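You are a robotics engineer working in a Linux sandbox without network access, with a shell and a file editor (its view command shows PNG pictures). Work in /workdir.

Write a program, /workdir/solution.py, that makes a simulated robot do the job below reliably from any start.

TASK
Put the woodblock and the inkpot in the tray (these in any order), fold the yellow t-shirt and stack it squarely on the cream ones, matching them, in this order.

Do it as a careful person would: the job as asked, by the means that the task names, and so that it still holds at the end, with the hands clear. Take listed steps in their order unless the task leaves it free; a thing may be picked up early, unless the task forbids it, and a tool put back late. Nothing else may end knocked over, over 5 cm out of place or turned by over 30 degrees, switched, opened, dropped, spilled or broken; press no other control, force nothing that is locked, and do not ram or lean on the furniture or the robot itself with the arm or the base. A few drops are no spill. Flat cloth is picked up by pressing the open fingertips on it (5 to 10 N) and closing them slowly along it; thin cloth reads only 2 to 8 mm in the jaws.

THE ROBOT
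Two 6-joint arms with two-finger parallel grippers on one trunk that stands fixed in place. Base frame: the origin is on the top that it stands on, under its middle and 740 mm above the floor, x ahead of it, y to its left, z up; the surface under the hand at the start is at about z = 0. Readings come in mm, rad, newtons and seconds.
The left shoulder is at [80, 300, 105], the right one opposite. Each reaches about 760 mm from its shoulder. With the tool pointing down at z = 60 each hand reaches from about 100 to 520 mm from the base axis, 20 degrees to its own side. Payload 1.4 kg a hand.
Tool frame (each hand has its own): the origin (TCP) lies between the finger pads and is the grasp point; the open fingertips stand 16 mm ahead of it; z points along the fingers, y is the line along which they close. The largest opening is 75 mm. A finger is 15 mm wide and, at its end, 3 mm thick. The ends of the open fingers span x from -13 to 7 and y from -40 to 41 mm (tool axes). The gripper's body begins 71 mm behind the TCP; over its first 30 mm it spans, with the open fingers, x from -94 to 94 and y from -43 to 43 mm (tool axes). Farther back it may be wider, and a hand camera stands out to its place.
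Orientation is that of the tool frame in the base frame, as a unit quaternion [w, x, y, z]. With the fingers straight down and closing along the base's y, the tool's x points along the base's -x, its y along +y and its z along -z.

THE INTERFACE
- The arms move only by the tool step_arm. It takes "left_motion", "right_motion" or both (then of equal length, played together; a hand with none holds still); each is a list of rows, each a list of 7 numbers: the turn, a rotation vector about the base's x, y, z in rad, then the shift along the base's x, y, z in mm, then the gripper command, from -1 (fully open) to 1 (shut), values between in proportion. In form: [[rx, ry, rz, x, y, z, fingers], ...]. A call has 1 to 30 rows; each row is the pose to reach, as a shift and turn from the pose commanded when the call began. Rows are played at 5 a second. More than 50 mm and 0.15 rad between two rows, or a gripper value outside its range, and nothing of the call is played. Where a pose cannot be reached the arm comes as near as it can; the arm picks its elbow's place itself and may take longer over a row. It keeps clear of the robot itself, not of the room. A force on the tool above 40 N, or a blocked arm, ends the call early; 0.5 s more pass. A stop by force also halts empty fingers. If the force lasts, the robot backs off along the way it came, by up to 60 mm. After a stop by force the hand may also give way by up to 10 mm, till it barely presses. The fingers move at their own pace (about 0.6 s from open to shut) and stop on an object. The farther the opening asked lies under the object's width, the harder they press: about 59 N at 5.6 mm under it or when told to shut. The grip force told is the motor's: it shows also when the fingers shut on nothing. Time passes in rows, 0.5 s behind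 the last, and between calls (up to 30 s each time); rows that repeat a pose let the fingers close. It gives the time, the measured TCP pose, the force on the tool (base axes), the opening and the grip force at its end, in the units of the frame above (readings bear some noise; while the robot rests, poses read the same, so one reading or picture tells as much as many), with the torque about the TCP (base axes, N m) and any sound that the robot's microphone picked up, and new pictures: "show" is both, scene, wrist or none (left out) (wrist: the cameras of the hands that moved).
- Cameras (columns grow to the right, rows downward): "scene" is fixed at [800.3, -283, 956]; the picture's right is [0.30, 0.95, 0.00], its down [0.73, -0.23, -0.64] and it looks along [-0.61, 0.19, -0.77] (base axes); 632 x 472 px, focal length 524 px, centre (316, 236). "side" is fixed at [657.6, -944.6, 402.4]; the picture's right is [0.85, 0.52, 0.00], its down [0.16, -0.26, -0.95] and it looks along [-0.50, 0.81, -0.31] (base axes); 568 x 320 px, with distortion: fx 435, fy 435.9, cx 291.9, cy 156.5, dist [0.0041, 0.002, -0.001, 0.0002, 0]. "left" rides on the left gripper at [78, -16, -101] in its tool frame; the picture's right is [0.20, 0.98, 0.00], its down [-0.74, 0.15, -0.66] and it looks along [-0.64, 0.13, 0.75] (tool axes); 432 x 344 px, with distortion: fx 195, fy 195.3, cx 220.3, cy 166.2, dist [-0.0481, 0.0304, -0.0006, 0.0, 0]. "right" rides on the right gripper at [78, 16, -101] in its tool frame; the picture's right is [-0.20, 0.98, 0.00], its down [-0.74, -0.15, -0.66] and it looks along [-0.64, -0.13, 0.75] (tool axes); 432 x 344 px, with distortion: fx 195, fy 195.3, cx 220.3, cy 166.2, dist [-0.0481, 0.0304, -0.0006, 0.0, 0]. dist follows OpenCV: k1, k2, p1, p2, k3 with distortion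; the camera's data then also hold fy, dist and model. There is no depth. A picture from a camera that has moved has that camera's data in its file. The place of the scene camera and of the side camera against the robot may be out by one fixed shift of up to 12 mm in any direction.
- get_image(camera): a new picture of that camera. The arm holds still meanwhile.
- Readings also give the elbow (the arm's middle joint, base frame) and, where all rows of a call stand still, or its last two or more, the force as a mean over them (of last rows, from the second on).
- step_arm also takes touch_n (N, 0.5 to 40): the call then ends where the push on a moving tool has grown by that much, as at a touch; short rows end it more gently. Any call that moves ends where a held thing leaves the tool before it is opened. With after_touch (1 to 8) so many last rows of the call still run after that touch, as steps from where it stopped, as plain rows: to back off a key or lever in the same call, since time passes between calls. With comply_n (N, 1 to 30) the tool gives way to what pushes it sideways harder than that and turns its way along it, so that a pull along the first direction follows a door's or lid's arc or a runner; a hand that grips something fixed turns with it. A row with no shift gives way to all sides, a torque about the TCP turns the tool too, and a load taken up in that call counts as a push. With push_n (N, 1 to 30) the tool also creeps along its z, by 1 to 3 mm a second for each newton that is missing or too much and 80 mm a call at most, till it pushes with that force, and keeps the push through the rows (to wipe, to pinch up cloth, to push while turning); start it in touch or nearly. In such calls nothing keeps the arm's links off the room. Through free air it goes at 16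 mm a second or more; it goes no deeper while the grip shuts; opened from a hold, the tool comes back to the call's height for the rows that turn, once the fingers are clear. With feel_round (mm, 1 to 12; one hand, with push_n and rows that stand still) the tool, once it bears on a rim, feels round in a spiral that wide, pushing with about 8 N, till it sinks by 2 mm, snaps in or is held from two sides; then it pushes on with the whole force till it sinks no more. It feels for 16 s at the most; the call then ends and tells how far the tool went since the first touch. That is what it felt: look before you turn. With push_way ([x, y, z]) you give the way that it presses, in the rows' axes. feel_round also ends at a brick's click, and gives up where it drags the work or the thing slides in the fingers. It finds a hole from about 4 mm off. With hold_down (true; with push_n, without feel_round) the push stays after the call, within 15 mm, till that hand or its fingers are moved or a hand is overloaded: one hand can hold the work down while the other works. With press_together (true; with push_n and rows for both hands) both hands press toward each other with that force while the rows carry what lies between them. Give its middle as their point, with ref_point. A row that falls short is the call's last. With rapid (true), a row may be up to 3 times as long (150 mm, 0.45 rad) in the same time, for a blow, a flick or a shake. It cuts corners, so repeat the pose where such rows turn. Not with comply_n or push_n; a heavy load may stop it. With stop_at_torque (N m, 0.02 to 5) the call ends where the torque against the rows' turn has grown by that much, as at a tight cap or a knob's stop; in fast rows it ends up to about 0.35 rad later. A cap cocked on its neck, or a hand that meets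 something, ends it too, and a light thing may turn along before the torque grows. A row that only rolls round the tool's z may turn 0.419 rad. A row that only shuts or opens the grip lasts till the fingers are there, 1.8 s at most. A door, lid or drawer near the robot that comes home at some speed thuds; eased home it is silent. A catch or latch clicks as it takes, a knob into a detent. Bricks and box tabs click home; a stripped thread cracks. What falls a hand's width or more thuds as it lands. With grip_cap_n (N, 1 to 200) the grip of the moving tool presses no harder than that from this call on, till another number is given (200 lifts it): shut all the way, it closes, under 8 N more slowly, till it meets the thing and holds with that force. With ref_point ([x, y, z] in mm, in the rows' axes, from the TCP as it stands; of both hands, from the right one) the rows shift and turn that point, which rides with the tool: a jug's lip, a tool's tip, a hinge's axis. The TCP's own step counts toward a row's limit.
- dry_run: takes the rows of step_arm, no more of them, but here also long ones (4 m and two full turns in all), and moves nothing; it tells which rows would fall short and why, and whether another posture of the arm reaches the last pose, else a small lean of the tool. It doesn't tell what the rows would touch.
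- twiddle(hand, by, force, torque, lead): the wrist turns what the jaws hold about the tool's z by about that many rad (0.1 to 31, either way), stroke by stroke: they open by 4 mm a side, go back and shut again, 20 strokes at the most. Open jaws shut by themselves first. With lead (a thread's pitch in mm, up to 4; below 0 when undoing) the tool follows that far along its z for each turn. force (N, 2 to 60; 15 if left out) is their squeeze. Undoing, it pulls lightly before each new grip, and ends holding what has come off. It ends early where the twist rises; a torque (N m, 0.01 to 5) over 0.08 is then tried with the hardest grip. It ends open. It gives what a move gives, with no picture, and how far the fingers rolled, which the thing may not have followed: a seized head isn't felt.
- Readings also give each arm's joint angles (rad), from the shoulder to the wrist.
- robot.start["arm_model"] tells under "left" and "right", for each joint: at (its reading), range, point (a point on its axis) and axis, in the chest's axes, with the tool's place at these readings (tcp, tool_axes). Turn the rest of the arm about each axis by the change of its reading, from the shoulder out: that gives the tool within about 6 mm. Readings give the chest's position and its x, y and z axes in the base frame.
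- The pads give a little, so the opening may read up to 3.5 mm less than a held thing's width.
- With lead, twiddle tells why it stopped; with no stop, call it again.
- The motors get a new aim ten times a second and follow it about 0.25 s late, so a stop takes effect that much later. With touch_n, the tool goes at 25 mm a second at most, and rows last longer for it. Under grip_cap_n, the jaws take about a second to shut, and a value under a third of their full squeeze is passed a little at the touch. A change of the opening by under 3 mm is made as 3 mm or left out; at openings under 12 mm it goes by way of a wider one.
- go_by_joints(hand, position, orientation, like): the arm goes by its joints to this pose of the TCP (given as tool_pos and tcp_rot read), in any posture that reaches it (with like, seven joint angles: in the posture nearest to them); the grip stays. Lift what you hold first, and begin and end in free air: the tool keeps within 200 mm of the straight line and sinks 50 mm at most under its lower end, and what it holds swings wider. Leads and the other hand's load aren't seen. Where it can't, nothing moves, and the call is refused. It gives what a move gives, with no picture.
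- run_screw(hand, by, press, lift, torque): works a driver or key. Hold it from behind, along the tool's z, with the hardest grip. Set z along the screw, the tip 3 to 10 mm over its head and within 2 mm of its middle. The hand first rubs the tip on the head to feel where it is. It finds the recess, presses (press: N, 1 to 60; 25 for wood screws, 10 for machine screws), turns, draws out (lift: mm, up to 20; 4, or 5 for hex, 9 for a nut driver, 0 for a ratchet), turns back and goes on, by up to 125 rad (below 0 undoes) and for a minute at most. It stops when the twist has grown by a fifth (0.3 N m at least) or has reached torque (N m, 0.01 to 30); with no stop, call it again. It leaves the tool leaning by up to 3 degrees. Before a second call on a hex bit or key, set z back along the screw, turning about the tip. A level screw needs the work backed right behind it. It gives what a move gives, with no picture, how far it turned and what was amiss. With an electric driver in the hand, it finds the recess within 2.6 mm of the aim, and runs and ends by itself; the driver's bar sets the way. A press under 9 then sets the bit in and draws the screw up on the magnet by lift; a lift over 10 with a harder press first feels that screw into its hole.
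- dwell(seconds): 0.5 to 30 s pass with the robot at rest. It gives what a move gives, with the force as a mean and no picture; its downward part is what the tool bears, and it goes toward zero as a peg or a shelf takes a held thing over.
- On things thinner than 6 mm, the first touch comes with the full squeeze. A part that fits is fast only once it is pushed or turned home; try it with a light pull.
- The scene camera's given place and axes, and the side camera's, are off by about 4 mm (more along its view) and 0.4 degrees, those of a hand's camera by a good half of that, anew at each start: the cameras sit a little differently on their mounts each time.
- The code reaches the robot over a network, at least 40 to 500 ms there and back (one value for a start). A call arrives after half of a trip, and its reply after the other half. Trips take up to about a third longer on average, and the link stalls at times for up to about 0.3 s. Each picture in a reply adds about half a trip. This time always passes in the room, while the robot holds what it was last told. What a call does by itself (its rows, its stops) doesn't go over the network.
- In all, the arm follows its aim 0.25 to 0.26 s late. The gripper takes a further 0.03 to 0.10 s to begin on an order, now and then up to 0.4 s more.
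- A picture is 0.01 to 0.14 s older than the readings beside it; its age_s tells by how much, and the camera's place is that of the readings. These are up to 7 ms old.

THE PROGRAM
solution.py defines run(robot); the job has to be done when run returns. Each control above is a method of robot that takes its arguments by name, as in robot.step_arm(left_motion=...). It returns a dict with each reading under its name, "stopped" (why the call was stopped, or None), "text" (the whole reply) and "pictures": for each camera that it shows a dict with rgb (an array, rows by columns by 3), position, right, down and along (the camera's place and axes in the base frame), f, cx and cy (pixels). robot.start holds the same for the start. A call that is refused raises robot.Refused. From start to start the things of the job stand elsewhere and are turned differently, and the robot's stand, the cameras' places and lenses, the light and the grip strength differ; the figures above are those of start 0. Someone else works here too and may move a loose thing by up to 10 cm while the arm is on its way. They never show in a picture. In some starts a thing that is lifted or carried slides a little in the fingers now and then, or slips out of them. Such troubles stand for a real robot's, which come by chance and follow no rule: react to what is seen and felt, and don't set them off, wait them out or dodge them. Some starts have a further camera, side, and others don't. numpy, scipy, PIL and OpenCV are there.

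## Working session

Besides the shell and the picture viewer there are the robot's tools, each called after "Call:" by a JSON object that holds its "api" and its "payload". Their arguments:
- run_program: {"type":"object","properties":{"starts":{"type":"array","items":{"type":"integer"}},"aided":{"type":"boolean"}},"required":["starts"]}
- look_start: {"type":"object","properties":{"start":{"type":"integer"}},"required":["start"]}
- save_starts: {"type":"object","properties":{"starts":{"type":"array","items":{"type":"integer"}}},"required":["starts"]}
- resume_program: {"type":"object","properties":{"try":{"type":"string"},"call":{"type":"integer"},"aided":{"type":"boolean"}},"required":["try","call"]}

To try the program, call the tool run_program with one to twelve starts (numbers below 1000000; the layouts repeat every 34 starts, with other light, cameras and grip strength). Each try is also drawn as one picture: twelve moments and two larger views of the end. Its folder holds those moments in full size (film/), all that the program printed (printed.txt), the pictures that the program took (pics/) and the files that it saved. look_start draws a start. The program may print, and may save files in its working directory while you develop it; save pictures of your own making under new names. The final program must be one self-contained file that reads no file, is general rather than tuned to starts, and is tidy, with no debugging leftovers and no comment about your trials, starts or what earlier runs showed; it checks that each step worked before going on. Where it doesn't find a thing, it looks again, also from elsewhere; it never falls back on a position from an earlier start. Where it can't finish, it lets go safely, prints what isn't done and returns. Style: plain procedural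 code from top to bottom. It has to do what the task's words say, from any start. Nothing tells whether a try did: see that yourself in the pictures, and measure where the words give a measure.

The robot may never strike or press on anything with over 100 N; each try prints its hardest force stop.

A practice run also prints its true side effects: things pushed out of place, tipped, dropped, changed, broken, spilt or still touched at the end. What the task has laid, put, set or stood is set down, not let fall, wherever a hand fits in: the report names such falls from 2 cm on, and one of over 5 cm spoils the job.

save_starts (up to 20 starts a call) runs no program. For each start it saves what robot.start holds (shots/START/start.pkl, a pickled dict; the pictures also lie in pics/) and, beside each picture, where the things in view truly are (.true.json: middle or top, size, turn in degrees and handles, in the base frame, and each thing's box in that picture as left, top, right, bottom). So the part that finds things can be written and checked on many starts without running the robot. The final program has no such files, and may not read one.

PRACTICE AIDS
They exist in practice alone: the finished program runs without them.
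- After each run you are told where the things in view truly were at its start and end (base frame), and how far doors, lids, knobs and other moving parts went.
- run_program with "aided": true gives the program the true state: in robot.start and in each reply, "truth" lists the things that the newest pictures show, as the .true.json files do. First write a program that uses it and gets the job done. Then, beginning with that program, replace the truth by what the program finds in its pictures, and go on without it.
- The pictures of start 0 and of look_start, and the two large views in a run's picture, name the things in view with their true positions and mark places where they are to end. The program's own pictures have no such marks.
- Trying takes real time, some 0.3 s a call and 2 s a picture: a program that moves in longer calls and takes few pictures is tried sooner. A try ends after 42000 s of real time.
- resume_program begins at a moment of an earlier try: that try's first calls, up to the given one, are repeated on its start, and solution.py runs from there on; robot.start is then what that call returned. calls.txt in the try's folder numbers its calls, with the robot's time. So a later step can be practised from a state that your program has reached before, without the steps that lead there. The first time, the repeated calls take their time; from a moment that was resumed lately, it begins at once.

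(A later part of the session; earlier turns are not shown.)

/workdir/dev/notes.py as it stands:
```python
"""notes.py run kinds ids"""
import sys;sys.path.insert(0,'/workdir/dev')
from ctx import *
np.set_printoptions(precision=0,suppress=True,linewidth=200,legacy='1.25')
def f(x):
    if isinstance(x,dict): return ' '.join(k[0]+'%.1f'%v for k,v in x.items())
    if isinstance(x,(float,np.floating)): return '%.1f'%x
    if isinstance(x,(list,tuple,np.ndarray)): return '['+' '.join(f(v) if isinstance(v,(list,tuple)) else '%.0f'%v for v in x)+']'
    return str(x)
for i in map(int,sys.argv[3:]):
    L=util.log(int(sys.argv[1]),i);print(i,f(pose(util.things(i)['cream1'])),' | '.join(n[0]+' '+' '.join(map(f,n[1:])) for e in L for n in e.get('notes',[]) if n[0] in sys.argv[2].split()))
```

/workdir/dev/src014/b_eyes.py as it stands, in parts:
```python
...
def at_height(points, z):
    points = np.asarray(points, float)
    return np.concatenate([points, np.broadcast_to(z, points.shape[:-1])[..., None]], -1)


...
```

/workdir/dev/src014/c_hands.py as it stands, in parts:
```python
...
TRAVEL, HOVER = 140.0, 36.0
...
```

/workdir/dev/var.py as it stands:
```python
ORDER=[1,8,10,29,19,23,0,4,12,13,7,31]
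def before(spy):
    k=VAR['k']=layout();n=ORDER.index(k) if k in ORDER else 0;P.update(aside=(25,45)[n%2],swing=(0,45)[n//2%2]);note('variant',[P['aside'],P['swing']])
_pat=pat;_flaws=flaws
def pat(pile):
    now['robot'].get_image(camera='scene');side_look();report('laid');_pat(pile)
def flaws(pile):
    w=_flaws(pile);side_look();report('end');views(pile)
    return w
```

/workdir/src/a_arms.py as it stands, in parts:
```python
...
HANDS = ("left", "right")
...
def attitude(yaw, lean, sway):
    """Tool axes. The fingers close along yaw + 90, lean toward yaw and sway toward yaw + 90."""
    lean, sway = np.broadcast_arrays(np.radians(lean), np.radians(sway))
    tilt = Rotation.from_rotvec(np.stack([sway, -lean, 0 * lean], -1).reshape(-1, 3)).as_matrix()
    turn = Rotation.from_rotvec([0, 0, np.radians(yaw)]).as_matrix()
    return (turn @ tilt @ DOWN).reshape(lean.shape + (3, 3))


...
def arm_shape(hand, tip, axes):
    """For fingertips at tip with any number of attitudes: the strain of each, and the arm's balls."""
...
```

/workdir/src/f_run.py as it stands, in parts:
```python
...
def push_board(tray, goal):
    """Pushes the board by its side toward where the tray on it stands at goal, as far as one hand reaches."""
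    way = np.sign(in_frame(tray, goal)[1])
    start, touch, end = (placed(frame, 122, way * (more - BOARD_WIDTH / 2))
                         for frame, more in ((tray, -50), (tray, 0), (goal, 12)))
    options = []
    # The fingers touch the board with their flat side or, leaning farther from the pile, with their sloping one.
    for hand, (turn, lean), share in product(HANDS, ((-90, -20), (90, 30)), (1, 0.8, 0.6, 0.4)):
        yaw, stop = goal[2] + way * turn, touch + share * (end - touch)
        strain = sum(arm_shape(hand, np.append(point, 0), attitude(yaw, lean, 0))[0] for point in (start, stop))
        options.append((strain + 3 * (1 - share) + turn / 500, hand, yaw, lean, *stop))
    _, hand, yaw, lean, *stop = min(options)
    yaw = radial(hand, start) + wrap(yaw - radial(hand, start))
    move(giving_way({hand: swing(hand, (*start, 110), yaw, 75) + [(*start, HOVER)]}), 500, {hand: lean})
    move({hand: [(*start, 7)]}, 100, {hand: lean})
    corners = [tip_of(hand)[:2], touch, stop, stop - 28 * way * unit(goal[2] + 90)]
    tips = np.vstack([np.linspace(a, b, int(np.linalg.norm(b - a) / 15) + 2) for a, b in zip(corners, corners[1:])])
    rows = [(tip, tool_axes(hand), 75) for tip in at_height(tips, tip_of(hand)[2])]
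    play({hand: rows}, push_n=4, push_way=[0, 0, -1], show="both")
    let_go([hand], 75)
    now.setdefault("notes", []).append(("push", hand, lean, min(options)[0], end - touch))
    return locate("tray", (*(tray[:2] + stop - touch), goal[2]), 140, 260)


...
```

```bash
cd /workdir; python3 - <<'E'
s=open('src/f_run.py').read()
s=s.replace("product(HANDS, ((-90, -20), (90, 30)), (1, 0.8, 0.6, 0.4))","product(HANDS, ((-90, -20), (-90, -10), (90, 30)), (1, 0.8, 0.6, 0.4))")
s=s.replace("""        strain = sum(arm_shape(hand, np.append(point, 0), attitude(yaw, lean, 0))[0] for point in (start, stop))
        options.append((strain + 3 * (1 - share) + turn / 500, hand, yaw, lean, *stop))""","""        strain = sum(arm_shape(hand, tip, attitude(yaw, lean, 0))[0] for tip in at_height([start, stop], HOVER))
        options.append((strain + 3 * (1 - share) + lean / 100, hand, yaw, lean, *stop))""")
open('src/f_run.py','w').write(s)
E
dev/build.sh dev/spy.py dev/piles.py dev/var.py
S='SET="find_collar=lambda s,g,d,h,b:(1,g);inside_edge=lambda s,p,i,n,d:p;flaws=lambda p:[]"'; time N="push" NOCLOTH=1 dev/pair.sh "$S" "1 8 19 0 4 12" "$S" "10 29 23 13 7 31" | cut -c1-600
```

```text
1132 solution.py
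start 1 time 150.1 calls 67 cpu 13.0 {('take_side.hover', 'gap'): 12} 
('push', 'left', -10, -0.09875, array([ -24.5, -127.9])) ('push', 'left', -20, -0.19875, array([ -26.4, -139.1])) ('push', 'right', 30, 0.30124999999999996, array([ 56. , 261.4]))
   strain {('halve.carry', 'r'): 2.7}
start 8 time 162.3 calls 72 cpu 14.0 {('bring_near.clear_view', 'left', 'jump'): 0.64} 
('push', 'left', -20, -0.19875, array([ -20.1, -125.8])) ('push', 'left', -20, -0.19875, array([ -33.4, -201.7])) ('push', 'right', 30, 1.263033648211209, array([ 45.1, 325.2])) ('push', 'left', -10, -0.09875, array([18.4, 75.7]))
start 19 time 137.5 calls 60 cpu 11.8 {} 
('push', 'left', -20, -0.19875, array([ -29.3, -172.2])) ('push', 'right', 30, 0.30124999999999996, array([ 28.5, 178.2]))
start 0 time 111.5 calls 49 cpu 9.7 {} 

start 4 time 113.3 calls 51 cpu 10.0 {} 

start 12 time 109.3 calls 49 cpu 9.6 {} 

start 10 time 160.1 calls 70 cpu 13.8 {('drag_out.let_go', 'right', 'unreach'): -0.07, ('bring_near.push_board', 'left', 'jump'): 0.66} 
('push', 'left', -20, -0.19875, array([ -24.7, -161.3])) ('push', 'left', 30, 0.35617173490684867, array([ -29.2, -186.7])) ('push', 'right', 30, 1.5012500000000002, array([ 41.6, 348.4])) ('push', 'left', -10, -0.09875, array([ 22.8, 146.4]))
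Stopped: the tray is nowhere to be seen. Not done: fold and stack the shirt.
start 29 time 174.1 calls 76 cpu 14.5 {('drag_out.clear_view', 'right', 'jump'): 0.7} 
('push', 'left', -10, -0.08806124397231264, array([ -44., -264.])) ('push', 'left', -20, -0.19271457932706998, array([ -17.4, -113. ])) ('push', 'right', 30, 1.5012500000000002, array([ 51.7, 370.3])) ('push', 'left', -10, -0.09875, array([ 29.6, 161. ]))
start 23 time 140.9 calls 62 cpu 12.5 {('fold_sides.carry', 'gap'): 12, ('fold_sides.let_go', 'gap'): 12} 
('push', 'left', -20, -0.19875, array([ -20.9, -119.6])) ('push', 'right', 30, 0.30124999999999996, array([ 19.9, 123.3]))
start 13 time 152.5 calls 66 cpu 14.0 {} 
('push', 'left', -20, -0.19875, array([ -5.6, -41.6])) ('push', 'right', 30, 0.30124999999999996, array([ 2.1, 43.9]))
start 7 time 109.1 calls 49 cpu 9.7 {} 

start 31 time 124.1 calls 53 cpu 11.2 {} 

real	1m18.138s
user	2m23.893s
sys	0m3.265s
```

```bash
cd /workdir; mkdir -p dev/src015; cp src/* dev/src015
```

```text
(no output)
```

Call:
{"api": "run_program", "payload": {"starts": [239,246,248,267,257,261,238,242,250,251,245,269], "aided": true}}

```text
start 239: the program ran to its end; ended at 211 s after 85 calls; force stops 0; side effects: shirt pile was pushed out of place; picture: runs/015_start239/film.png
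truly, at the start (base frame, mm): woodblock middle [525.0, 487.0, 10.0], turned -99.0 degrees; tray top [247.0, 291.0, 10.0], turned 71.0 degrees; inkpot middle [369.0, 470.0, 20.0], turned -79.0 degrees; yellow t-shirt middle [354.0, -316.0, 32.0], its own corners (two of the hem, then the upper outer ends) [[433.0, -307.0, 1.0], [361.0, -319.0, 1.0], [300.0, -219.0, 1.0], [413.0, -390.0, 1.0]], the middle of its top edge [270.0, -297.0, 5.0], 20% lying open; address label middle [265.0, 915.0, 75.0], turned 90.0 degrees; purple block middle [400.0, 855.0, 12.0], turned -178.0 degrees; label feeder middle [239.0, 915.0, 38.0], turned 90.0 degrees; tray middle [247.0, 291.0, 17.0], turned 71.0 degrees; stock board middle [370.0, 249.0, 3.0], turned 71.0 degrees; folded cream t-shirt middle [431.0, 231.0, 37.0], turned 72.0 degrees; folded cream t-shirt middle [425.0, 232.0, 16.0], turned 71.0 degrees
truly, at the end (base frame, mm): woodblock middle [262.0, 338.0, 20.0], turned 153.0 degrees; tray top [255.0, 299.0, 10.0], turned 71.0 degrees; inkpot middle [240.0, 262.0, 30.0], turned -127.0 degrees; yellow t-shirt middle [488.0, 292.0, 59.0], its own corners (two of the hem, then the upper outer ends) [[412.0, 348.0, 49.0], [434.0, 335.0, 58.0], [469.0, 273.0, 66.0], [499.0, 320.0, 49.0]], the middle of its top edge [408.0, 371.0, 50.0], 28% lying open; tray middle [255.0, 299.0, 17.0], turned 71.0 degrees; stock board middle [380.0, 261.0, 3.0], turned 71.0 degrees; folded cream t-shirt middle [481.0, 297.0, 37.0], turned 47.0 degrees; folded cream t-shirt middle [475.0, 295.0, 16.0], turned 48.0 degrees
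STOP take_side.hover None ['left hand out of reach, approached as far as the arm can: row 7 (row 7: the arm would meet the other arm; short by 1.0 m', 'right hand out of reach, approached as far as the arm can: row 7 (row 7: the arm would meet the other arm; short by 31.0']
STOP take_side.pinch None ['right hand out of reach, approached as far as the arm can: row 1 (row 1: the arm would meet the other arm; short by 10.0']
STOP take_side.let_go None ['right hand out of reach, approached as far as the arm can: row 3 (row 3: the arm would meet the other arm; short by 7.0 ']
STOP fold_sides.let_go None ['right hand out of reach, approached as far as the arm can: row 4 (row 4: the arm would meet the other arm; short by 5.0 ']

start 246: the program ran to its end; ended at 237 s after 94 calls; force stops 0; side effects: none; picture: runs/015_start246/film.png
truly, at the start (base frame, mm): woodblock middle [487.0, 557.0, 10.0], turned -61.0 degrees; tray top [260.0, 307.0, 10.0], turned 90.0 degrees; inkpot middle [375.0, 519.0, 20.0], turned -121.0 degrees; yellow t-shirt middle [277.0, -207.0, 32.0], its own corners (two of the hem, then the upper outer ends) [[356.0, -217.0, 1.0], [283.0, -212.0, 1.0], [248.0, -100.0, 1.0], [316.0, -293.0, 1.0]], the middle of its top edge [200.0, -168.0, 5.0], 21% lying open; tray middle [260.0, 307.0, 17.0], turned 90.0 degrees; address label middle [265.0, 965.0, 75.0], turned 90.0 degrees; label feeder middle [239.0, 965.0, 38.0], turned 90.0 degrees; purple block middle [400.0, 905.0, 12.0], turned -178.0 degrees; stock board middle [389.0, 307.0, 3.0], turned 90.0 degrees; folded cream t-shirt middle [453.0, 308.0, 37.0], turned 90.0 degrees; folded cream t-shirt middle [446.0, 307.0, 16.0], turned 89.0 degrees
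truly, at the end (base frame, mm): woodblock middle [248.0, 340.0, 20.0], turned -92.0 degrees; tray top [251.0, 307.0, 10.0], turned 89.0 degrees; inkpot middle [251.0, 260.0, 30.0], turned -155.0 degrees; yellow t-shirt middle [465.0, 293.0, 60.0], its own corners (two of the hem, then the upper outer ends) [[381.0, 300.0, 49.0], [426.0, 261.0, 61.0], [448.0, 269.0, 66.0], [453.0, 333.0, 54.0]], the middle of its top edge [344.0, 311.0, 52.0], 28% lying open; tray middle [251.0, 307.0, 17.0], turned 89.0 degrees; stock board middle [382.0, 316.0, 3.0], turned 88.0 degrees; folded cream t-shirt middle [446.0, 315.0, 37.0], turned 88.0 degrees; folded cream t-shirt middle [439.0, 316.0, 16.0], turned 87.0 degrees

start 248: the program ran to its end; ended at 167 s after 71 calls; force stops 2, the hardest at 40 N; side effects: none; picture: runs/015_start248/film.png
truly, at the start (base frame, mm): woodblock middle [496.0, 589.0, 10.0], turned -72.0 degrees; tray top [230.0, 336.0, 10.0], turned 98.0 degrees; inkpot middle [377.0, 566.0, 20.0], turned -113.0 degrees; yellow t-shirt middle [346.0, -192.0, 32.0], its own corners (two of the hem, then the upper outer ends) [[423.0, -173.0, 1.0], [353.0, -194.0, 1.0], [279.0, -103.0, 1.0], [413.0, -258.0, 1.0]], the middle of its top edge [259.0, -185.0, 5.0], 20% lying open; tray middle [230.0, 336.0, 17.0], turned 98.0 degrees; label feeder middle [239.0, 965.0, 38.0], turned 90.0 degrees; address label middle [265.0, 965.0, 75.0], turned 90.0 degrees; stock board middle [358.0, 354.0, 3.0], turned 98.0 degrees; purple block middle [400.0, 905.0, 12.0], turned -178.0 degrees; folded cream t-shirt middle [421.0, 364.0, 37.0], turned 98.0 degrees; folded cream t-shirt middle [412.0, 356.0, 16.0], turned 97.0 degrees
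truly, at the end (base frame, mm): woodblock middle [210.0, 343.0, 20.0], turned -93.0 degrees; tray top [227.0, 311.0, 10.0], turned 102.0 degrees; inkpot middle [224.0, 270.0, 30.0], turned -136.0 degrees; yellow t-shirt middle [346.0, -192.0, 32.0], its own corners (two of the hem, then the upper outer ends) [[423.0, -173.0, 1.0], [353.0, -194.0, 1.0], [279.0, -103.0, 1.0], [413.0, -258.0, 1.0]], the middle of its top edge [259.0, -185.0, 5.0], 20% lying open; tray middle [227.0, 311.0, 17.0], turned 102.0 degrees; stock board middle [355.0, 339.0, 3.0], turned 102.0 degrees; folded cream t-shirt middle [416.0, 354.0, 37.0], turned 104.0 degrees; folded cream t-shirt middle [408.0, 345.0, 16.0], turned 102.0 degrees
truly, parts that move: door lever turns from 0 (shut) to 40 (open) degrees: -0 at the start, -0 to -0 on the way, -0 at the end
STOP stow.pick_up None ['left hand out of reach, approached as far as the arm can: row 11 (row 11: the arm is stretched; short by 49.0 mm and 0.2']
STOP slide_board.push_board stopped in row 9 (left hand): the force on the tool passed its limit at 40 N (the readings are from after the stop); the commanded pose is now the measured one []
STOP slide_board.push_board stopped in row 9 (left hand): the force on the tool passed its limit at 40 N (the readings are from after the stop); the commanded pose is now the measured one []
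Stopped: the board does not slide to its place. Not done: fold and stack the shirt.

start 267: the program ran to its end; ended at 212 s after 83 calls; force stops 0; side effects: none; picture: runs/015_start267/film.png
truly, at the start (base frame, mm): woodblock middle [465.0, 569.0, 10.0], turned -88.0 degrees; tray top [270.0, 366.0, 10.0], turned 92.0 degrees; inkpot middle [375.0, 552.0, 20.0], turned -92.0 degrees; yellow t-shirt middle [346.0, -286.0, 32.0], its own corners (two of the hem, then the upper outer ends) [[422.0, -264.0, 1.0], [353.0, -288.0, 1.0], [277.0, -200.0, 1.0], [416.0, -349.0, 1.0]], the middle of its top edge [260.0, -282.0, 5.0], 21% lying open; tray middle [270.0, 366.0, 17.0], turned 92.0 degrees; stock board middle [400.0, 371.0, 3.0], turned 92.0 degrees; address label middle [265.0, 965.0, 75.0], turned 90.0 degrees; label feeder middle [239.0, 965.0, 38.0], turned 90.0 degrees; purple block middle [400.0, 905.0, 12.0], turned -178.0 degrees; folded cream t-shirt middle [463.0, 376.0, 37.0], turned 93.0 degrees; folded cream t-shirt middle [453.0, 372.0, 16.0], turned 92.0 degrees; polishing bar middle [196.0, 675.0, -305.0], turned 84.0 degrees; slip stone middle [206.0, 735.0, -304.0], turned 95.0 degrees
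truly, at the end (base frame, mm): woodblock middle [266.0, 422.0, 20.0], turned 179.0 degrees; tray top [271.0, 381.0, 10.0], turned 91.0 degrees; inkpot middle [270.0, 345.0, 30.0], turned -130.0 degrees; yellow t-shirt middle [474.0, 390.0, 59.0], its own corners (two of the hem, then the upper outer ends) [[359.0, 380.0, 49.0], [423.0, 411.0, 59.0], [481.0, 386.0, 67.0], [444.0, 390.0, 48.0]], the middle of its top edge [359.0, 371.0, 57.0], 28% lying open; tray middle [271.0, 381.0, 17.0], turned 91.0 degrees; stock board middle [401.0, 383.0, 3.0], turned 91.0 degrees; folded cream t-shirt middle [465.0, 384.0, 37.0], turned 90.0 degrees; folded cream t-shirt middle [457.0, 384.0, 16.0], turned 90.0 degrees

start 257: the program ran to its end; ended at 120 s after 52 calls; force stops 0; side effects: none; picture: runs/015_start257/film.png
truly, at the start (base frame, mm): woodblock middle [524.0, 440.0, 10.0], turned -121.0 degrees; tray top [218.0, 206.0, 10.0], turned 85.0 degrees; inkpot middle [429.0, 446.0, 20.0], turned -101.0 degrees; yellow t-shirt middle [312.0, -372.0, 32.0], its own corners (two of the hem, then the upper outer ends) [[391.0, -367.0, 1.0], [319.0, -376.0, 1.0], [262.0, -274.0, 1.0], [368.0, -449.0, 1.0]], the middle of its top edge [228.0, -351.0, 5.0], 21% lying open; purple block middle [400.0, 805.0, 12.0], turned -178.0 degrees; address label middle [265.0, 865.0, 75.0], turned 90.0 degrees; label feeder middle [239.0, 865.0, 38.0], turned 90.0 degrees; tray middle [218.0, 206.0, 17.0], turned 85.0 degrees; stock board middle [347.0, 194.0, 3.0], turned 85.0 degrees; folded cream t-shirt middle [410.0, 190.0, 37.0], turned 85.0 degrees; folded cream t-shirt middle [403.0, 194.0, 16.0], turned 84.0 degrees
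truly, at the end (base frame, mm): woodblock middle [212.0, 238.0, 20.0], turned -177.0 degrees; tray top [211.0, 202.0, 10.0], turned 86.0 degrees; inkpot middle [209.0, 160.0, 30.0], turned -125.0 degrees; yellow t-shirt middle [312.0, -372.0, 32.0], its own corners (two of the hem, then the upper outer ends) [[391.0, -367.0, 1.0], [319.0, -376.0, 1.0], [262.0, -274.0, 1.0], [368.0, -449.0, 1.0]], the middle of its top edge [228.0, -351.0, 5.0], 21% lying open; tray middle [211.0, 202.0, 17.0], turned 86.0 degrees; stock board middle [341.0, 192.0, 3.0], turned 86.0 degrees; folded cream t-shirt middle [404.0, 190.0, 37.0], turned 87.0 degrees; folded cream t-shirt middle [397.0, 192.0, 16.0], turned 85.0 degrees
Stopped: the board does not slide to its place. Not done: fold and stack the shirt.

start 261: the program ran to its end; ended at 177 s after 79 calls; force stops 0; side effects: none; picture: runs/015_start261/film.png
truly, at the start (base frame, mm): woodblock middle [460.0, 314.0, 10.0], turned -82.0 degrees; tray top [241.0, 138.0, 10.0], turned 81.0 degrees; inkpot middle [365.0, 348.0, 20.0], turned -72.0 degrees; yellow t-shirt middle [273.0, -422.0, 32.0], its own corners (two of the hem, then the upper outer ends) [[352.0, -419.0, 1.0], [279.0, -426.0, 1.0], [225.0, -323.0, 1.0], [326.0, -500.0, 1.0]], the middle of its top edge [190.0, -398.0, 5.0], 20% lying open; folded cream t-shirt middle [433.0, 110.0, 37.0], turned 82.0 degrees; stock board middle [370.0, 117.0, 3.0], turned 81.0 degrees; folded cream t-shirt middle [426.0, 116.0, 16.0], turned 80.0 degrees; tray middle [241.0, 138.0, 17.0], turned 81.0 degrees; purple block middle [400.0, 705.0, 12.0], turned -178.0 degrees
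truly, at the end (base frame, mm): woodblock middle [250.0, 188.0, 20.0], turned -9.0 degrees; inkpot middle [241.0, 111.0, 30.0], turned -90.0 degrees; yellow t-shirt middle [455.0, 106.0, 59.0], its own corners (two of the hem, then the upper outer ends) [[351.0, 96.0, 49.0], [405.0, 106.0, 58.0], [479.0, 143.0, 61.0], [452.0, 131.0, 49.0]], the middle of its top edge [338.0, 127.0, 49.0], 29% lying open; tray middle [244.0, 142.0, 17.0], turned 80.0 degrees; stock board middle [372.0, 123.0, 3.0], turned 80.0 degrees; folded cream t-shirt middle [436.0, 113.0, 37.0], turned 80.0 degrees; folded cream t-shirt middle [429.0, 120.0, 16.0], turned 79.0 degrees

start 238: the program ran to its end; ended at 141 s after 64 calls; force stops 0; side effects: none; picture: runs/015_start238/film.png
truly, at the start (base frame, mm): woodblock middle [477.0, 329.0, 10.0], turned -90.0 degrees; tray top [166.0, 48.0, 10.0], turned 88.0 degrees; inkpot middle [363.0, 303.0, 20.0], turned -81.0 degrees; yellow t-shirt middle [266.0, -548.0, 32.0], its own corners (two of the hem, then the upper outer ends) [[344.0, -561.0, 1.0], [272.0, -554.0, 1.0], [239.0, -441.0, 1.0], [303.0, -635.0, 1.0]], the middle of its top edge [189.0, -509.0, 5.0], 20% lying open; folded cream t-shirt middle [359.0, 42.0, 37.0], turned 88.0 degrees; folded cream t-shirt middle [352.0, 43.0, 16.0], turned 87.0 degrees; stock board middle [296.0, 43.0, 3.0], turned 88.0 degrees; tray middle [166.0, 48.0, 17.0], turned 88.0 degrees; purple block middle [350.0, 655.0, 12.0], turned -178.0 degrees
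truly, at the end (base frame, mm): woodblock middle [169.0, 78.0, 20.0], turned 179.0 degrees; tray top [166.0, 48.0, 10.0], turned 87.0 degrees; inkpot middle [173.0, 2.0, 30.0], turned -82.0 degrees; yellow t-shirt middle [398.0, 30.0, 53.0], its own corners (two of the hem, then the upper outer ends) [[388.0, -11.0, 53.0], [492.0, 8.0, 26.0], [289.0, 30.0, 58.0], [391.0, 65.0, 48.0]], the middle of its top edge [255.0, 21.0, 49.0], 32% lying open; folded cream t-shirt middle [360.0, 42.0, 37.0], turned 88.0 degrees; stock board middle [296.0, 43.0, 3.0], turned 87.0 degrees; folded cream t-shirt middle [352.0, 43.0, 16.0], turned 87.0 degrees; tray middle [166.0, 48.0, 17.0], turned 87.0 degrees
Stopped: the shirt is not neat: its size is not that of the pile, its edges are not those of the pile. Not done: fold and stack the shirt.

start 242: the program ran to its end; ended at 183 s after 85 calls; force stops 0; side effects: none; picture: runs/015_start242/film.png
truly, at the start (base frame, mm): woodblock middle [417.0, 227.0, 10.0], turned -98.0 degrees; tray top [219.0, 41.0, 10.0], turned 87.0 degrees; inkpot middle [352.0, 205.0, 20.0], turned -94.0 degrees; yellow t-shirt middle [300.0, -626.0, 32.0], its own corners (two of the hem, then the upper outer ends) [[379.0, -619.0, 1.0], [307.0, -630.0, 1.0], [248.0, -529.0, 1.0], [357.0, -702.0, 1.0]], the middle of its top edge [216.0, -607.0, 5.0], 21% lying open; folded cream t-shirt middle [412.0, 34.0, 37.0], turned 88.0 degrees; purple block middle [350.0, 555.0, 12.0], turned -178.0 degrees; folded cream t-shirt middle [405.0, 35.0, 16.0], turned 87.0 degrees; stock board middle [349.0, 35.0, 3.0], turned 87.0 degrees; tray middle [219.0, 41.0, 17.0], turned 87.0 degrees; address label middle [215.0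, 615.0, 75.0], turned 90.0 degrees; label feeder middle [189.0, 615.0, 38.0], turned 90.0 degrees
truly, at the end (base frame, mm): woodblock middle [229.0, 86.0, 20.0], turned -4.0 degrees; tray top [228.0, 49.0, 10.0], turned 83.0 degrees; inkpot middle [222.0, 6.0, 30.0], turned -85.0 degrees; yellow t-shirt middle [436.0, 11.0, 60.0], its own corners (two of the hem, then the upper outer ends) [[358.0, 31.0, 55.0], [386.0, 9.0, 65.0], [442.0, 56.0, 57.0], [405.0, 36.0, 49.0]], the middle of its top edge [318.0, 41.0, 49.0], 29% lying open; tray middle [228.0, 49.0, 17.0], turned 83.0 degrees; stock board middle [357.0, 35.0, 3.0], turned 83.0 degrees; purple block middle [350.0, 555.0, 12.0], turned -178.0 degrees; folded cream t-shirt middle [421.0, 30.0, 37.0], turned 82.0 degrees; folded cream t-shirt middle [414.0, 35.0, 16.0], turned 82.0 degrees; address label middle [215.0, 615.0, 75.0], turned 90.0 degrees; label feeder middle [189.0, 615.0, 38.0], turned 90.0 degrees
STOP halve.carry None ['right hand out of reach, approached as far as the arm can: row 16 (row 16: joint 4 at its end (1 is at the shoulder); sh']

start 250: the program ran to its end; ended at 133 s after 61 calls; force stops 0; side effects: none; picture: runs/015_start250/film.png
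truly, at the start (base frame, mm): woodblock middle [459.0, 205.0, 10.0], turned -82.0 degrees; tray top [172.0, 21.0, 10.0], turned 91.0 degrees; inkpot middle [360.0, 197.0, 20.0], turned -74.0 degrees; yellow t-shirt middle [213.0, -536.0, 32.0], its own corners (two of the hem, then the upper outer ends) [[292.0, -542.0, 1.0], [219.0, -540.0, 1.0], [177.0, -431.0, 1.0], [257.0, -619.0, 1.0]], the middle of its top edge [133.0, -502.0, 5.0], 21% lying open; folded cream t-shirt middle [366.0, 27.0, 37.0], turned 92.0 degrees; purple block middle [350.0, 555.0, 12.0], turned -178.0 degrees; folded cream t-shirt middle [357.0, 25.0, 16.0], turned 91.0 degrees; stock board middle [302.0, 24.0, 3.0], turned 91.0 degrees; tray middle [172.0, 21.0, 17.0], turned 91.0 degrees; label feeder middle [189.0, 615.0, 38.0], turned 90.0 degrees
truly, at the end (base frame, mm): woodblock middle [170.0, 52.0, 20.0], turned 3.0 degrees; tray top [173.0, 21.0, 10.0], turned 91.0 degrees; inkpot middle [174.0, -24.0, 30.0], turned -52.0 degrees; yellow t-shirt middle [376.0, 19.0, 60.0], its own corners (two of the hem, then the upper outer ends) [[297.0, 30.0, 49.0], [345.0, 74.0, 65.0], [344.0, 5.0, 59.0], [366.0, 53.0, 49.0]], the middle of its top edge [260.0, 14.0, 49.0], 27% lying open; folded cream t-shirt middle [366.0, 27.0, 37.0], turned 91.0 degrees; stock board middle [303.0, 24.0, 3.0], turned 91.0 degrees; folded cream t-shirt middle [358.0, 25.0, 16.0], turned 90.0 degrees; tray middle [173.0, 21.0, 17.0], turned 91.0 degrees

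start 251: the program ran to its end; ended at 161 s after 68 calls; force stops 0; side effects: none; picture: runs/015_start251/film.png
truly, at the start (base frame, mm): woodblock middle [413.0, 340.0, 10.0], turned -105.0 degrees; tray top [188.0, 64.0, 10.0], turned 89.0 degrees; inkpot middle [325.0, 303.0, 20.0], turned -126.0 degrees; yellow t-shirt middle [320.0, -493.0, 32.0], its own corners (two of the hem, then the upper outer ends) [[398.0, -508.0, 1.0], [325.0, -499.0, 1.0], [296.0, -385.0, 1.0], [354.0, -581.0, 1.0]], the middle of its top edge [244.0, -451.0, 5.0], 20% lying open; folded cream t-shirt middle [382.0, 62.0, 37.0], turned 89.0 degrees; folded cream t-shirt middle [374.0, 62.0, 16.0], turned 88.0 degrees; stock board middle [318.0, 61.0, 3.0], turned 89.0 degrees; tray middle [188.0, 64.0, 17.0], turned 89.0 degrees; purple block middle [350.0, 655.0, 12.0], turned -178.0 degrees
truly, at the end (base frame, mm): woodblock middle [193.0, 102.0, 20.0], turned 179.0 degrees; tray top [188.0, 64.0, 10.0], turned 88.0 degrees; inkpot middle [184.0, 26.0, 30.0], turned -126.0 degrees; yellow t-shirt middle [402.0, 58.0, 61.0], its own corners (two of the hem, then the upper outer ends) [[319.0, 48.0, 49.0], [346.0, 58.0, 64.0], [384.0, 118.0, 56.0], [443.0, 112.0, 49.0]], the middle of its top edge [282.0, 23.0, 52.0], 26% lying open; folded cream t-shirt middle [382.0, 61.0, 37.0], turned 88.0 degrees; stock board middle [318.0, 61.0, 3.0], turned 88.0 degrees; folded cream t-shirt middle [375.0, 61.0, 16.0], turned 88.0 degrees; tray middle [188.0, 64.0, 17.0], turned 88.0 degrees
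STOP take_side.hover None ['right hand out of reach, approached as far as the arm can: row 10 (row 10: the arm would meet the other arm; short by 16']
STOP take_side.pinch None ['right hand out of reach, approached as far as the arm can: row 1 (row 1: the arm would meet the other arm; short by 13.0']

start 245: the program ran to its end; ended at 173 s after 64 calls; force stops 0; side effects: none; picture: runs/015_start245/film.png
truly, at the start (base frame, mm): woodblock middle [472.0, 314.0, 10.0], turned -93.0 degrees; tray top [201.0, 31.0, 10.0], turned 88.0 degrees; inkpot middle [328.0, 274.0, 20.0], turned -104.0 degrees; yellow t-shirt middle [213.0, -518.0, 32.0], its own corners (two of the hem, then the upper outer ends) [[291.0, -501.0, 1.0], [221.0, -520.0, 1.0], [150.0, -427.0, 1.0], [279.0, -585.0, 1.0]], the middle of its top edge [127.0, -508.0, 5.0], 20% lying open; folded cream t-shirt middle [394.0, 28.0, 37.0], turned 89.0 degrees; folded cream t-shirt middle [387.0, 28.0, 16.0], turned 88.0 degrees; stock board middle [331.0, 28.0, 3.0], turned 88.0 degrees; tray middle [201.0, 31.0, 17.0], turned 88.0 degrees; purple block middle [350.0, 655.0, 12.0], turned -178.0 degrees
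truly, at the end (base frame, mm): woodblock middle [205.0, 69.0, 20.0], turned 1.0 degrees; tray top [201.0, 31.0, 10.0], turned 88.0 degrees; inkpot middle [203.0, -12.0, 30.0], turned -101.0 degrees; yellow t-shirt middle [443.0, 26.0, 59.0], its own corners (two of the hem, then the upper outer ends) [[369.0, 67.0, 49.0], [441.0, 38.0, 63.0], [355.0, 110.0, 49.0], [515.0, 77.0, 4.0]], the middle of its top edge [377.0, -3.0, 52.0], 26% lying open; folded cream t-shirt middle [395.0, 28.0, 37.0], turned 89.0 degrees; stock board middle [331.0, 28.0, 3.0], turned 88.0 degrees; folded cream t-shirt middle [387.0, 28.0, 16.0], turned 88.0 degrees; tray middle [201.0, 31.0, 17.0], turned 88.0 degrees
STOP take_side.hover None ['right hand out of reach, approached as far as the arm can: row 4 (row 4: the arm would meet the other arm; short by 3.0 ']
Stopped: the shirt is not neat: its edges are not those of the pile. Not done: fold and stack the shirt.

start 269: the program ran to its end; ended at 158 s after 62 calls; force stops 0; side effects: none; picture: runs/015_start269/film.png
truly, at the start (base frame, mm): woodblock middle [411.0, 303.0, 10.0], turned -92.0 degrees; tray top [175.0, 21.0, 10.0], turned 110.0 degrees; inkpot middle [327.0, 290.0, 20.0], turned -56.0 degrees; yellow t-shirt middle [259.0, -514.0, 32.0], its own corners (two of the hem, then the upper outer ends) [[338.0, -521.0, 1.0], [265.0, -519.0, 1.0], [224.0, -409.0, 1.0], [302.0, -598.0, 1.0]], the middle of its top edge [179.0, -479.0, 5.0], 21% lying open; folded cream t-shirt middle [356.0, 91.0, 37.0], turned 111.0 degrees; folded cream t-shirt middle [350.0, 87.0, 16.0], turned 110.0 degrees; stock board middle [297.0, 66.0, 3.0], turned 110.0 degrees; tray middle [175.0, 21.0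, 17.0], turned 110.0 degrees; purple block middle [350.0, 655.0, 12.0], turned -178.0 degrees
truly, at the end (base frame, mm): woodblock middle [159.0, 53.0, 20.0], turned 22.0 degrees; tray top [175.0, 21.0, 10.0], turned 110.0 degrees; inkpot middle [192.0, -17.0, 30.0], turned -34.0 degrees; yellow t-shirt middle [377.0, 93.0, 59.0], its own corners (two of the hem, then the upper outer ends) [[289.0, 49.0, 49.0], [318.0, 55.0, 60.0], [358.0, 70.0, 60.0], [414.0, 148.0, 48.0]], the middle of its top edge [282.0, 30.0, 53.0], 28% lying open; folded cream t-shirt middle [356.0, 90.0, 37.0], turned 110.0 degrees; stock board middle [297.0, 66.0, 3.0], turned 110.0 degrees; folded cream t-shirt middle [350.0, 86.0, 16.0], turned 109.0 degrees; tray middle [175.0, 21.0, 17.0], turned 110.0 degrees
```

```bash
cd /workdir; cat dev/t10.py | cut -c1-300; python3 dev/notes.py 15 "variant push slid held lengths aim end outline" 239 246 248 267 257 261 238 242 250 251 245 269 | cut -c1-900
```

```text
"""per start: after the drag, hang, halved (with the pinch points), side hang, laid"""
import sys;sys.path.insert(0,'/workdir/dev')
from t9 import *
ims=[];labs=[]
for spec in sys.argv[2:]:
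    i,k=map(int,(spec+':0').split(':')[:2]);L=util.log(run,i);T0=None
    n=[n for n,e in enumerate(L) if any(x[0]=='lengths' for x in e.get('notes',[]))][k];col=[x for x in L[n]['notes'] if x[0]=='lengths'][0][2]
    hov=max(m for m in range(n) if L[m]['tag']=='take_shoulders.hover');c1=[x for e in L[:hov] for x in e.get('notes',[]) if x[0]=='collar1'][-1][2]
    lift=min(m for m in range(hov,n) if L[m]['tag'] in('lay_down.carry','halve.carry'));at(g,run,i,lift-1);tips=[tip_of(h) for h in HANDS]
    at(g,run,i,max(m for m in range(hov) if 'scene' in L[m]['r']['cams']));im,px=top(look('scene'),placed(c1,90,0),220,4);line(im,px,c1,(0,0,255))
    for t in tips: cv2.circle(im,tuple(px(t)),3,(255,0,255),-1)
    ims.append(im);labs.append(str(i))
    at(g,run,i,lift);P=(tip_of('left')+tip_of('right'))/2-[0,0,200];ims.append(util.crop(now['pictures']['scene'],P,560,N));labs.append('')
    f=min([m for m in range(n,len(L)) if L[m]['tag']=='fold_sides.carry'] or [len(L)-1]);at(g,run,i,f-1);tips=[tip_of(h) for h in HANDS];w=[now[h+'_grip_width'] for h in HANDS]
    at(g,run,i,n);im,px=top(look('scene'),placed(col,110,0),220,tips[0][2]+5);line(im,px,col,(0,0,255))
    for t in tips: cv2.circle(im,tuple(px(t)),3,(255,0,255),-1)
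    ims.append(im);labs.append('halved %.1f %.1f'%tuple(w))
    at(g,run,i,f);P=(tip_of('left')+tip_of('right'))/2-[0,0,160]
    ims.append(util.crop(now['pictures']['scene'],P,480,N) if 'scene' in now['pictures'] else im*0);labs.append('')
    m=[m for m in range(f,len(L)) if 'scene' in L[m]['r']['cams'] and L[m]['tag'].startswith(('flaws','straighten'))]
    if m:
        T0=pose([x for e in L[:m[0]+1] for x in e['r'].get('truth') or [] if x['name'].startswith('folded') and x['centre'][2]>30][-1]);at(g,run,i,m[0]);im,px=top(look('scene'),T0,160,66);cv2.polylines(im,[px(np.array([placed(T0,*q) for q in SQUARE*[229,189]]))],True,(0,0,255),1)
    ims.append(im);labs.append('')
mont(ims,'/workdir/pics/m.png',5,320,labs)
239 [431 231 -18] variant [25 0] | push left -10 -0.1 [-32 -169] | slid [25 -15] -2.0 | held r2.8 | held l2.1 r2.1 | push left -20 -0.2 [-18 -89] | slid [10 -3] 0.0 | lengths [160 216 216 222 224] [230 21 -18] | aim left [196 95] [207 95] | held l7.7 | aim right [79 95] [80 95] | held r0.0 | held r6.3 | outline [-104 -89] [102 94] 90.9 | end [-98 -91] [107 91] [-102 4] 34.0 | push right 30 0.3 [73 219] | slid [4 115] 10.0 | push left -10 -0.1 [2 109] | slid [-5 -10] 1.0
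246 [453 308 0] variant [45 0] | push left -20 -0.2 [-18 -117] | slid [-5 21] 0.0 | push right 30 0.3 [-5 33] | slid [-5 9] 0.0 | held r2.3 | held l2.1 r2.3 | push left -20 -0.2 [-31 -186] | slid [-13 30] 6.0 | push right -20 0.3 [-27 27] | slid [-4 -3] 3.0 | lengths [218 224 222 224 226] [289 -22 5] | aim left [198 95] [211 95] | held l6.1 | aim right [79 95] [72 95] | held r6.1 | outline [-108 -109] [112 77] 88.2 | end [-100 -109] [110 76] [-103 -8] 42.0 | push right 30 0.9 [35 291] | slid [12 98] 0.0 | push left -10 -0.0 [12 110] | slid [9 -0] -1.0
248 [421 364 8] variant [25 45] | push left -20 -0.2 [-21 -142] | slid [-35 43] 11.0 | push right 30 0.3 [-64 14] | slid [-28 24] 10.0 | push right 30 0.3 [-50 1] | slid [-28 24] 10.0 | push right 30 0.3 [-50 2] | slid [-30 25] 9.0 | push right 30 0.3 [-50 5] | slid [-28 24] 10.0 | push left -10 1.6 [-27 131] | slid [9 27] 5.0 | push left -20 -0.2 [-6 28] | slid [9 27] 5.0 | push left -20 -0.2 [-6 28] | slid [9 27] 5.0 | push left -20 -0.2 [-6 28] | slid [9 27] 5.0 | push left -20 -0.2 [-6 28] | slid [9 27] 5.0
267 [463 376 3] variant [45 45] | push left -10 0.3 [-45 -270] | slid [-53 -1] -2.0 | held r2.2 | held l2.2 r2.4 | push left 30 0.3 [-24 -151] | slid [1 -2] -3.0 | lengths [192 216 228 230 230] [326 -70 -0] | aim left [203 95] [203 95] | held l4.4 | aim right [79 95] [85 95] | held r6.6 | outline [-111 -82] [118 100] 87.2 | end [-113 -83] [119 95] [-106 -13] 33.0 | push right 30 1.5 [25 415] | slid [-4 157] -2.0 | push left -10 2.8 [-0 173] | slid [-2 -15] -2.0
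257 [410 190 -5] variant [25 0] | push left -20 -0.2 [-27 -158] | slid [-9 36] 5.0 | push right 30 0.3 [-18 38] | slid [-7 22] 3.0 | push right 30 0.3 [-12 28] | slid [-7 22] 3.0 | push right 30 0.3 [-12 28] | slid [-7 22] 3.0 | push right 30 0.3 [-12 28] | slid [-7 22] 3.0 | push right 30 0.3 [14 174] | slid [6 25] 3.0 | push left -10 0.0 [2 31] | slid [6 6] 1.0
261 [433 110 -8] variant [45 0] | push left -20 -0.2 [-19 -109] | slid [-5 32] 5.0 | push right 30 0.3 [-12 35] | slid [-3 0] 2.0 | held r2.3 | held l2.3 r2.7 | lengths [212 218 222 224 224] [288 -10 -7] | aim left [197 95] [197 95] | held l8.2 | aim right [79 95] [72 95] | held r6.6 | outline [-104 -113] [120 85] 88.7 | end [-96 -97] [121 79] [-97 -5] 37.0 | push right 30 0.3 [12 106] | slid [-2 0] 0.0
238 [359 42 -2] variant [25 45] | held r3.4 | held l0.0 r2.3 | held l2.5 | lengths [260 264 262 264 264] [236 -3 -3] | aim left [235 87] [220 87] | held l5.7 | aim right [79 103] [90 103] | held r5.7 | outline [-112 -110] [167 82] 83.2 | end [-124 -92] [155 88] [-104 -25] 40.0
242 [412 34 -2] variant [45 45] | push left -20 -0.2 [-6 -42] | slid [-4 23] 2.0 | push right -20 0.0 [-8 31] | slid [-3 -10] 0.0 | held r2.4 | held l2.1 r2.2 | lengths [248 238 240 244 248] [289 -32 -0] | aim left [216 98] [213 98] | held l5.2 | aim right [79 92] [95 92] | held r2.7 | held r3.3 | held r5.5 | outline [-106 -106] [116 84] 81.0 | end [-110 -105] [127 90] [-103 -3] 40.0 | push right 30 0.3 [2 33] | slid [-7 -9] -5.0
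250 [366 27 2] variant [25 0] | held r2.2 | held l2.8 r2.2 | lengths [236 240 232 232 230] [243 -24 3] | aim left [204 91] [218 91] | held l6.8 | aim right [79 99] [76 99] | held r7.2 | outline [-113 -99] [110 84] 86.0 | end [-112 -101] [112 88] [-106 -11] 34.0
251 [382 62 -1] variant [45 0] | held r2.4 | held l2.4 r2.4 | lengths [202 220 226 228 228] [251 26 -1] | aim left [201 95] [206 95] | held l6.6 | aim right [79 95] [79 95] | held r0.0 | held r6.6 | outline [-113 -92] [125 82] 89.6 | end [-103 -89] [109 82] [-99 -41] 38.0
245 [394 28 -1] variant [25 45] | held r2.0 | held l1.6 r2.5 | lengths [240 248 238 236 226] [268 -7 0] | aim left [203 84] [203 84] | held l7.2 | aim right [79 106] [79 106] | held r4.5 | outline [-63 -101] [157 99] 83.0 | end [-70 -92] [124 97] [-17 -31] 46.0
269 [356 91 21] variant [45 45] | held r2.8 | held l2.0 r2.2 | lengths [218 218 218 220 222] [252 13 21] | aim left [195 84] [206 84] | held l7.6 | aim right [79 106] [82 106] | held r6.7 | outline [-101 -96] [125 85] 88.4 | end [-100 -91] [112 83] [-90 -31] 37.0
```

```bash
cd /workdir; python3 dev/t10.py 15 239 246 267 261; cp pics/m.png pics/m1.png; python3 dev/t10.py 15 238 242 250; cp pics/m.png pics/m2.png; python3 dev/t10.py 15 251 245 269
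```

```text
(no output)
```

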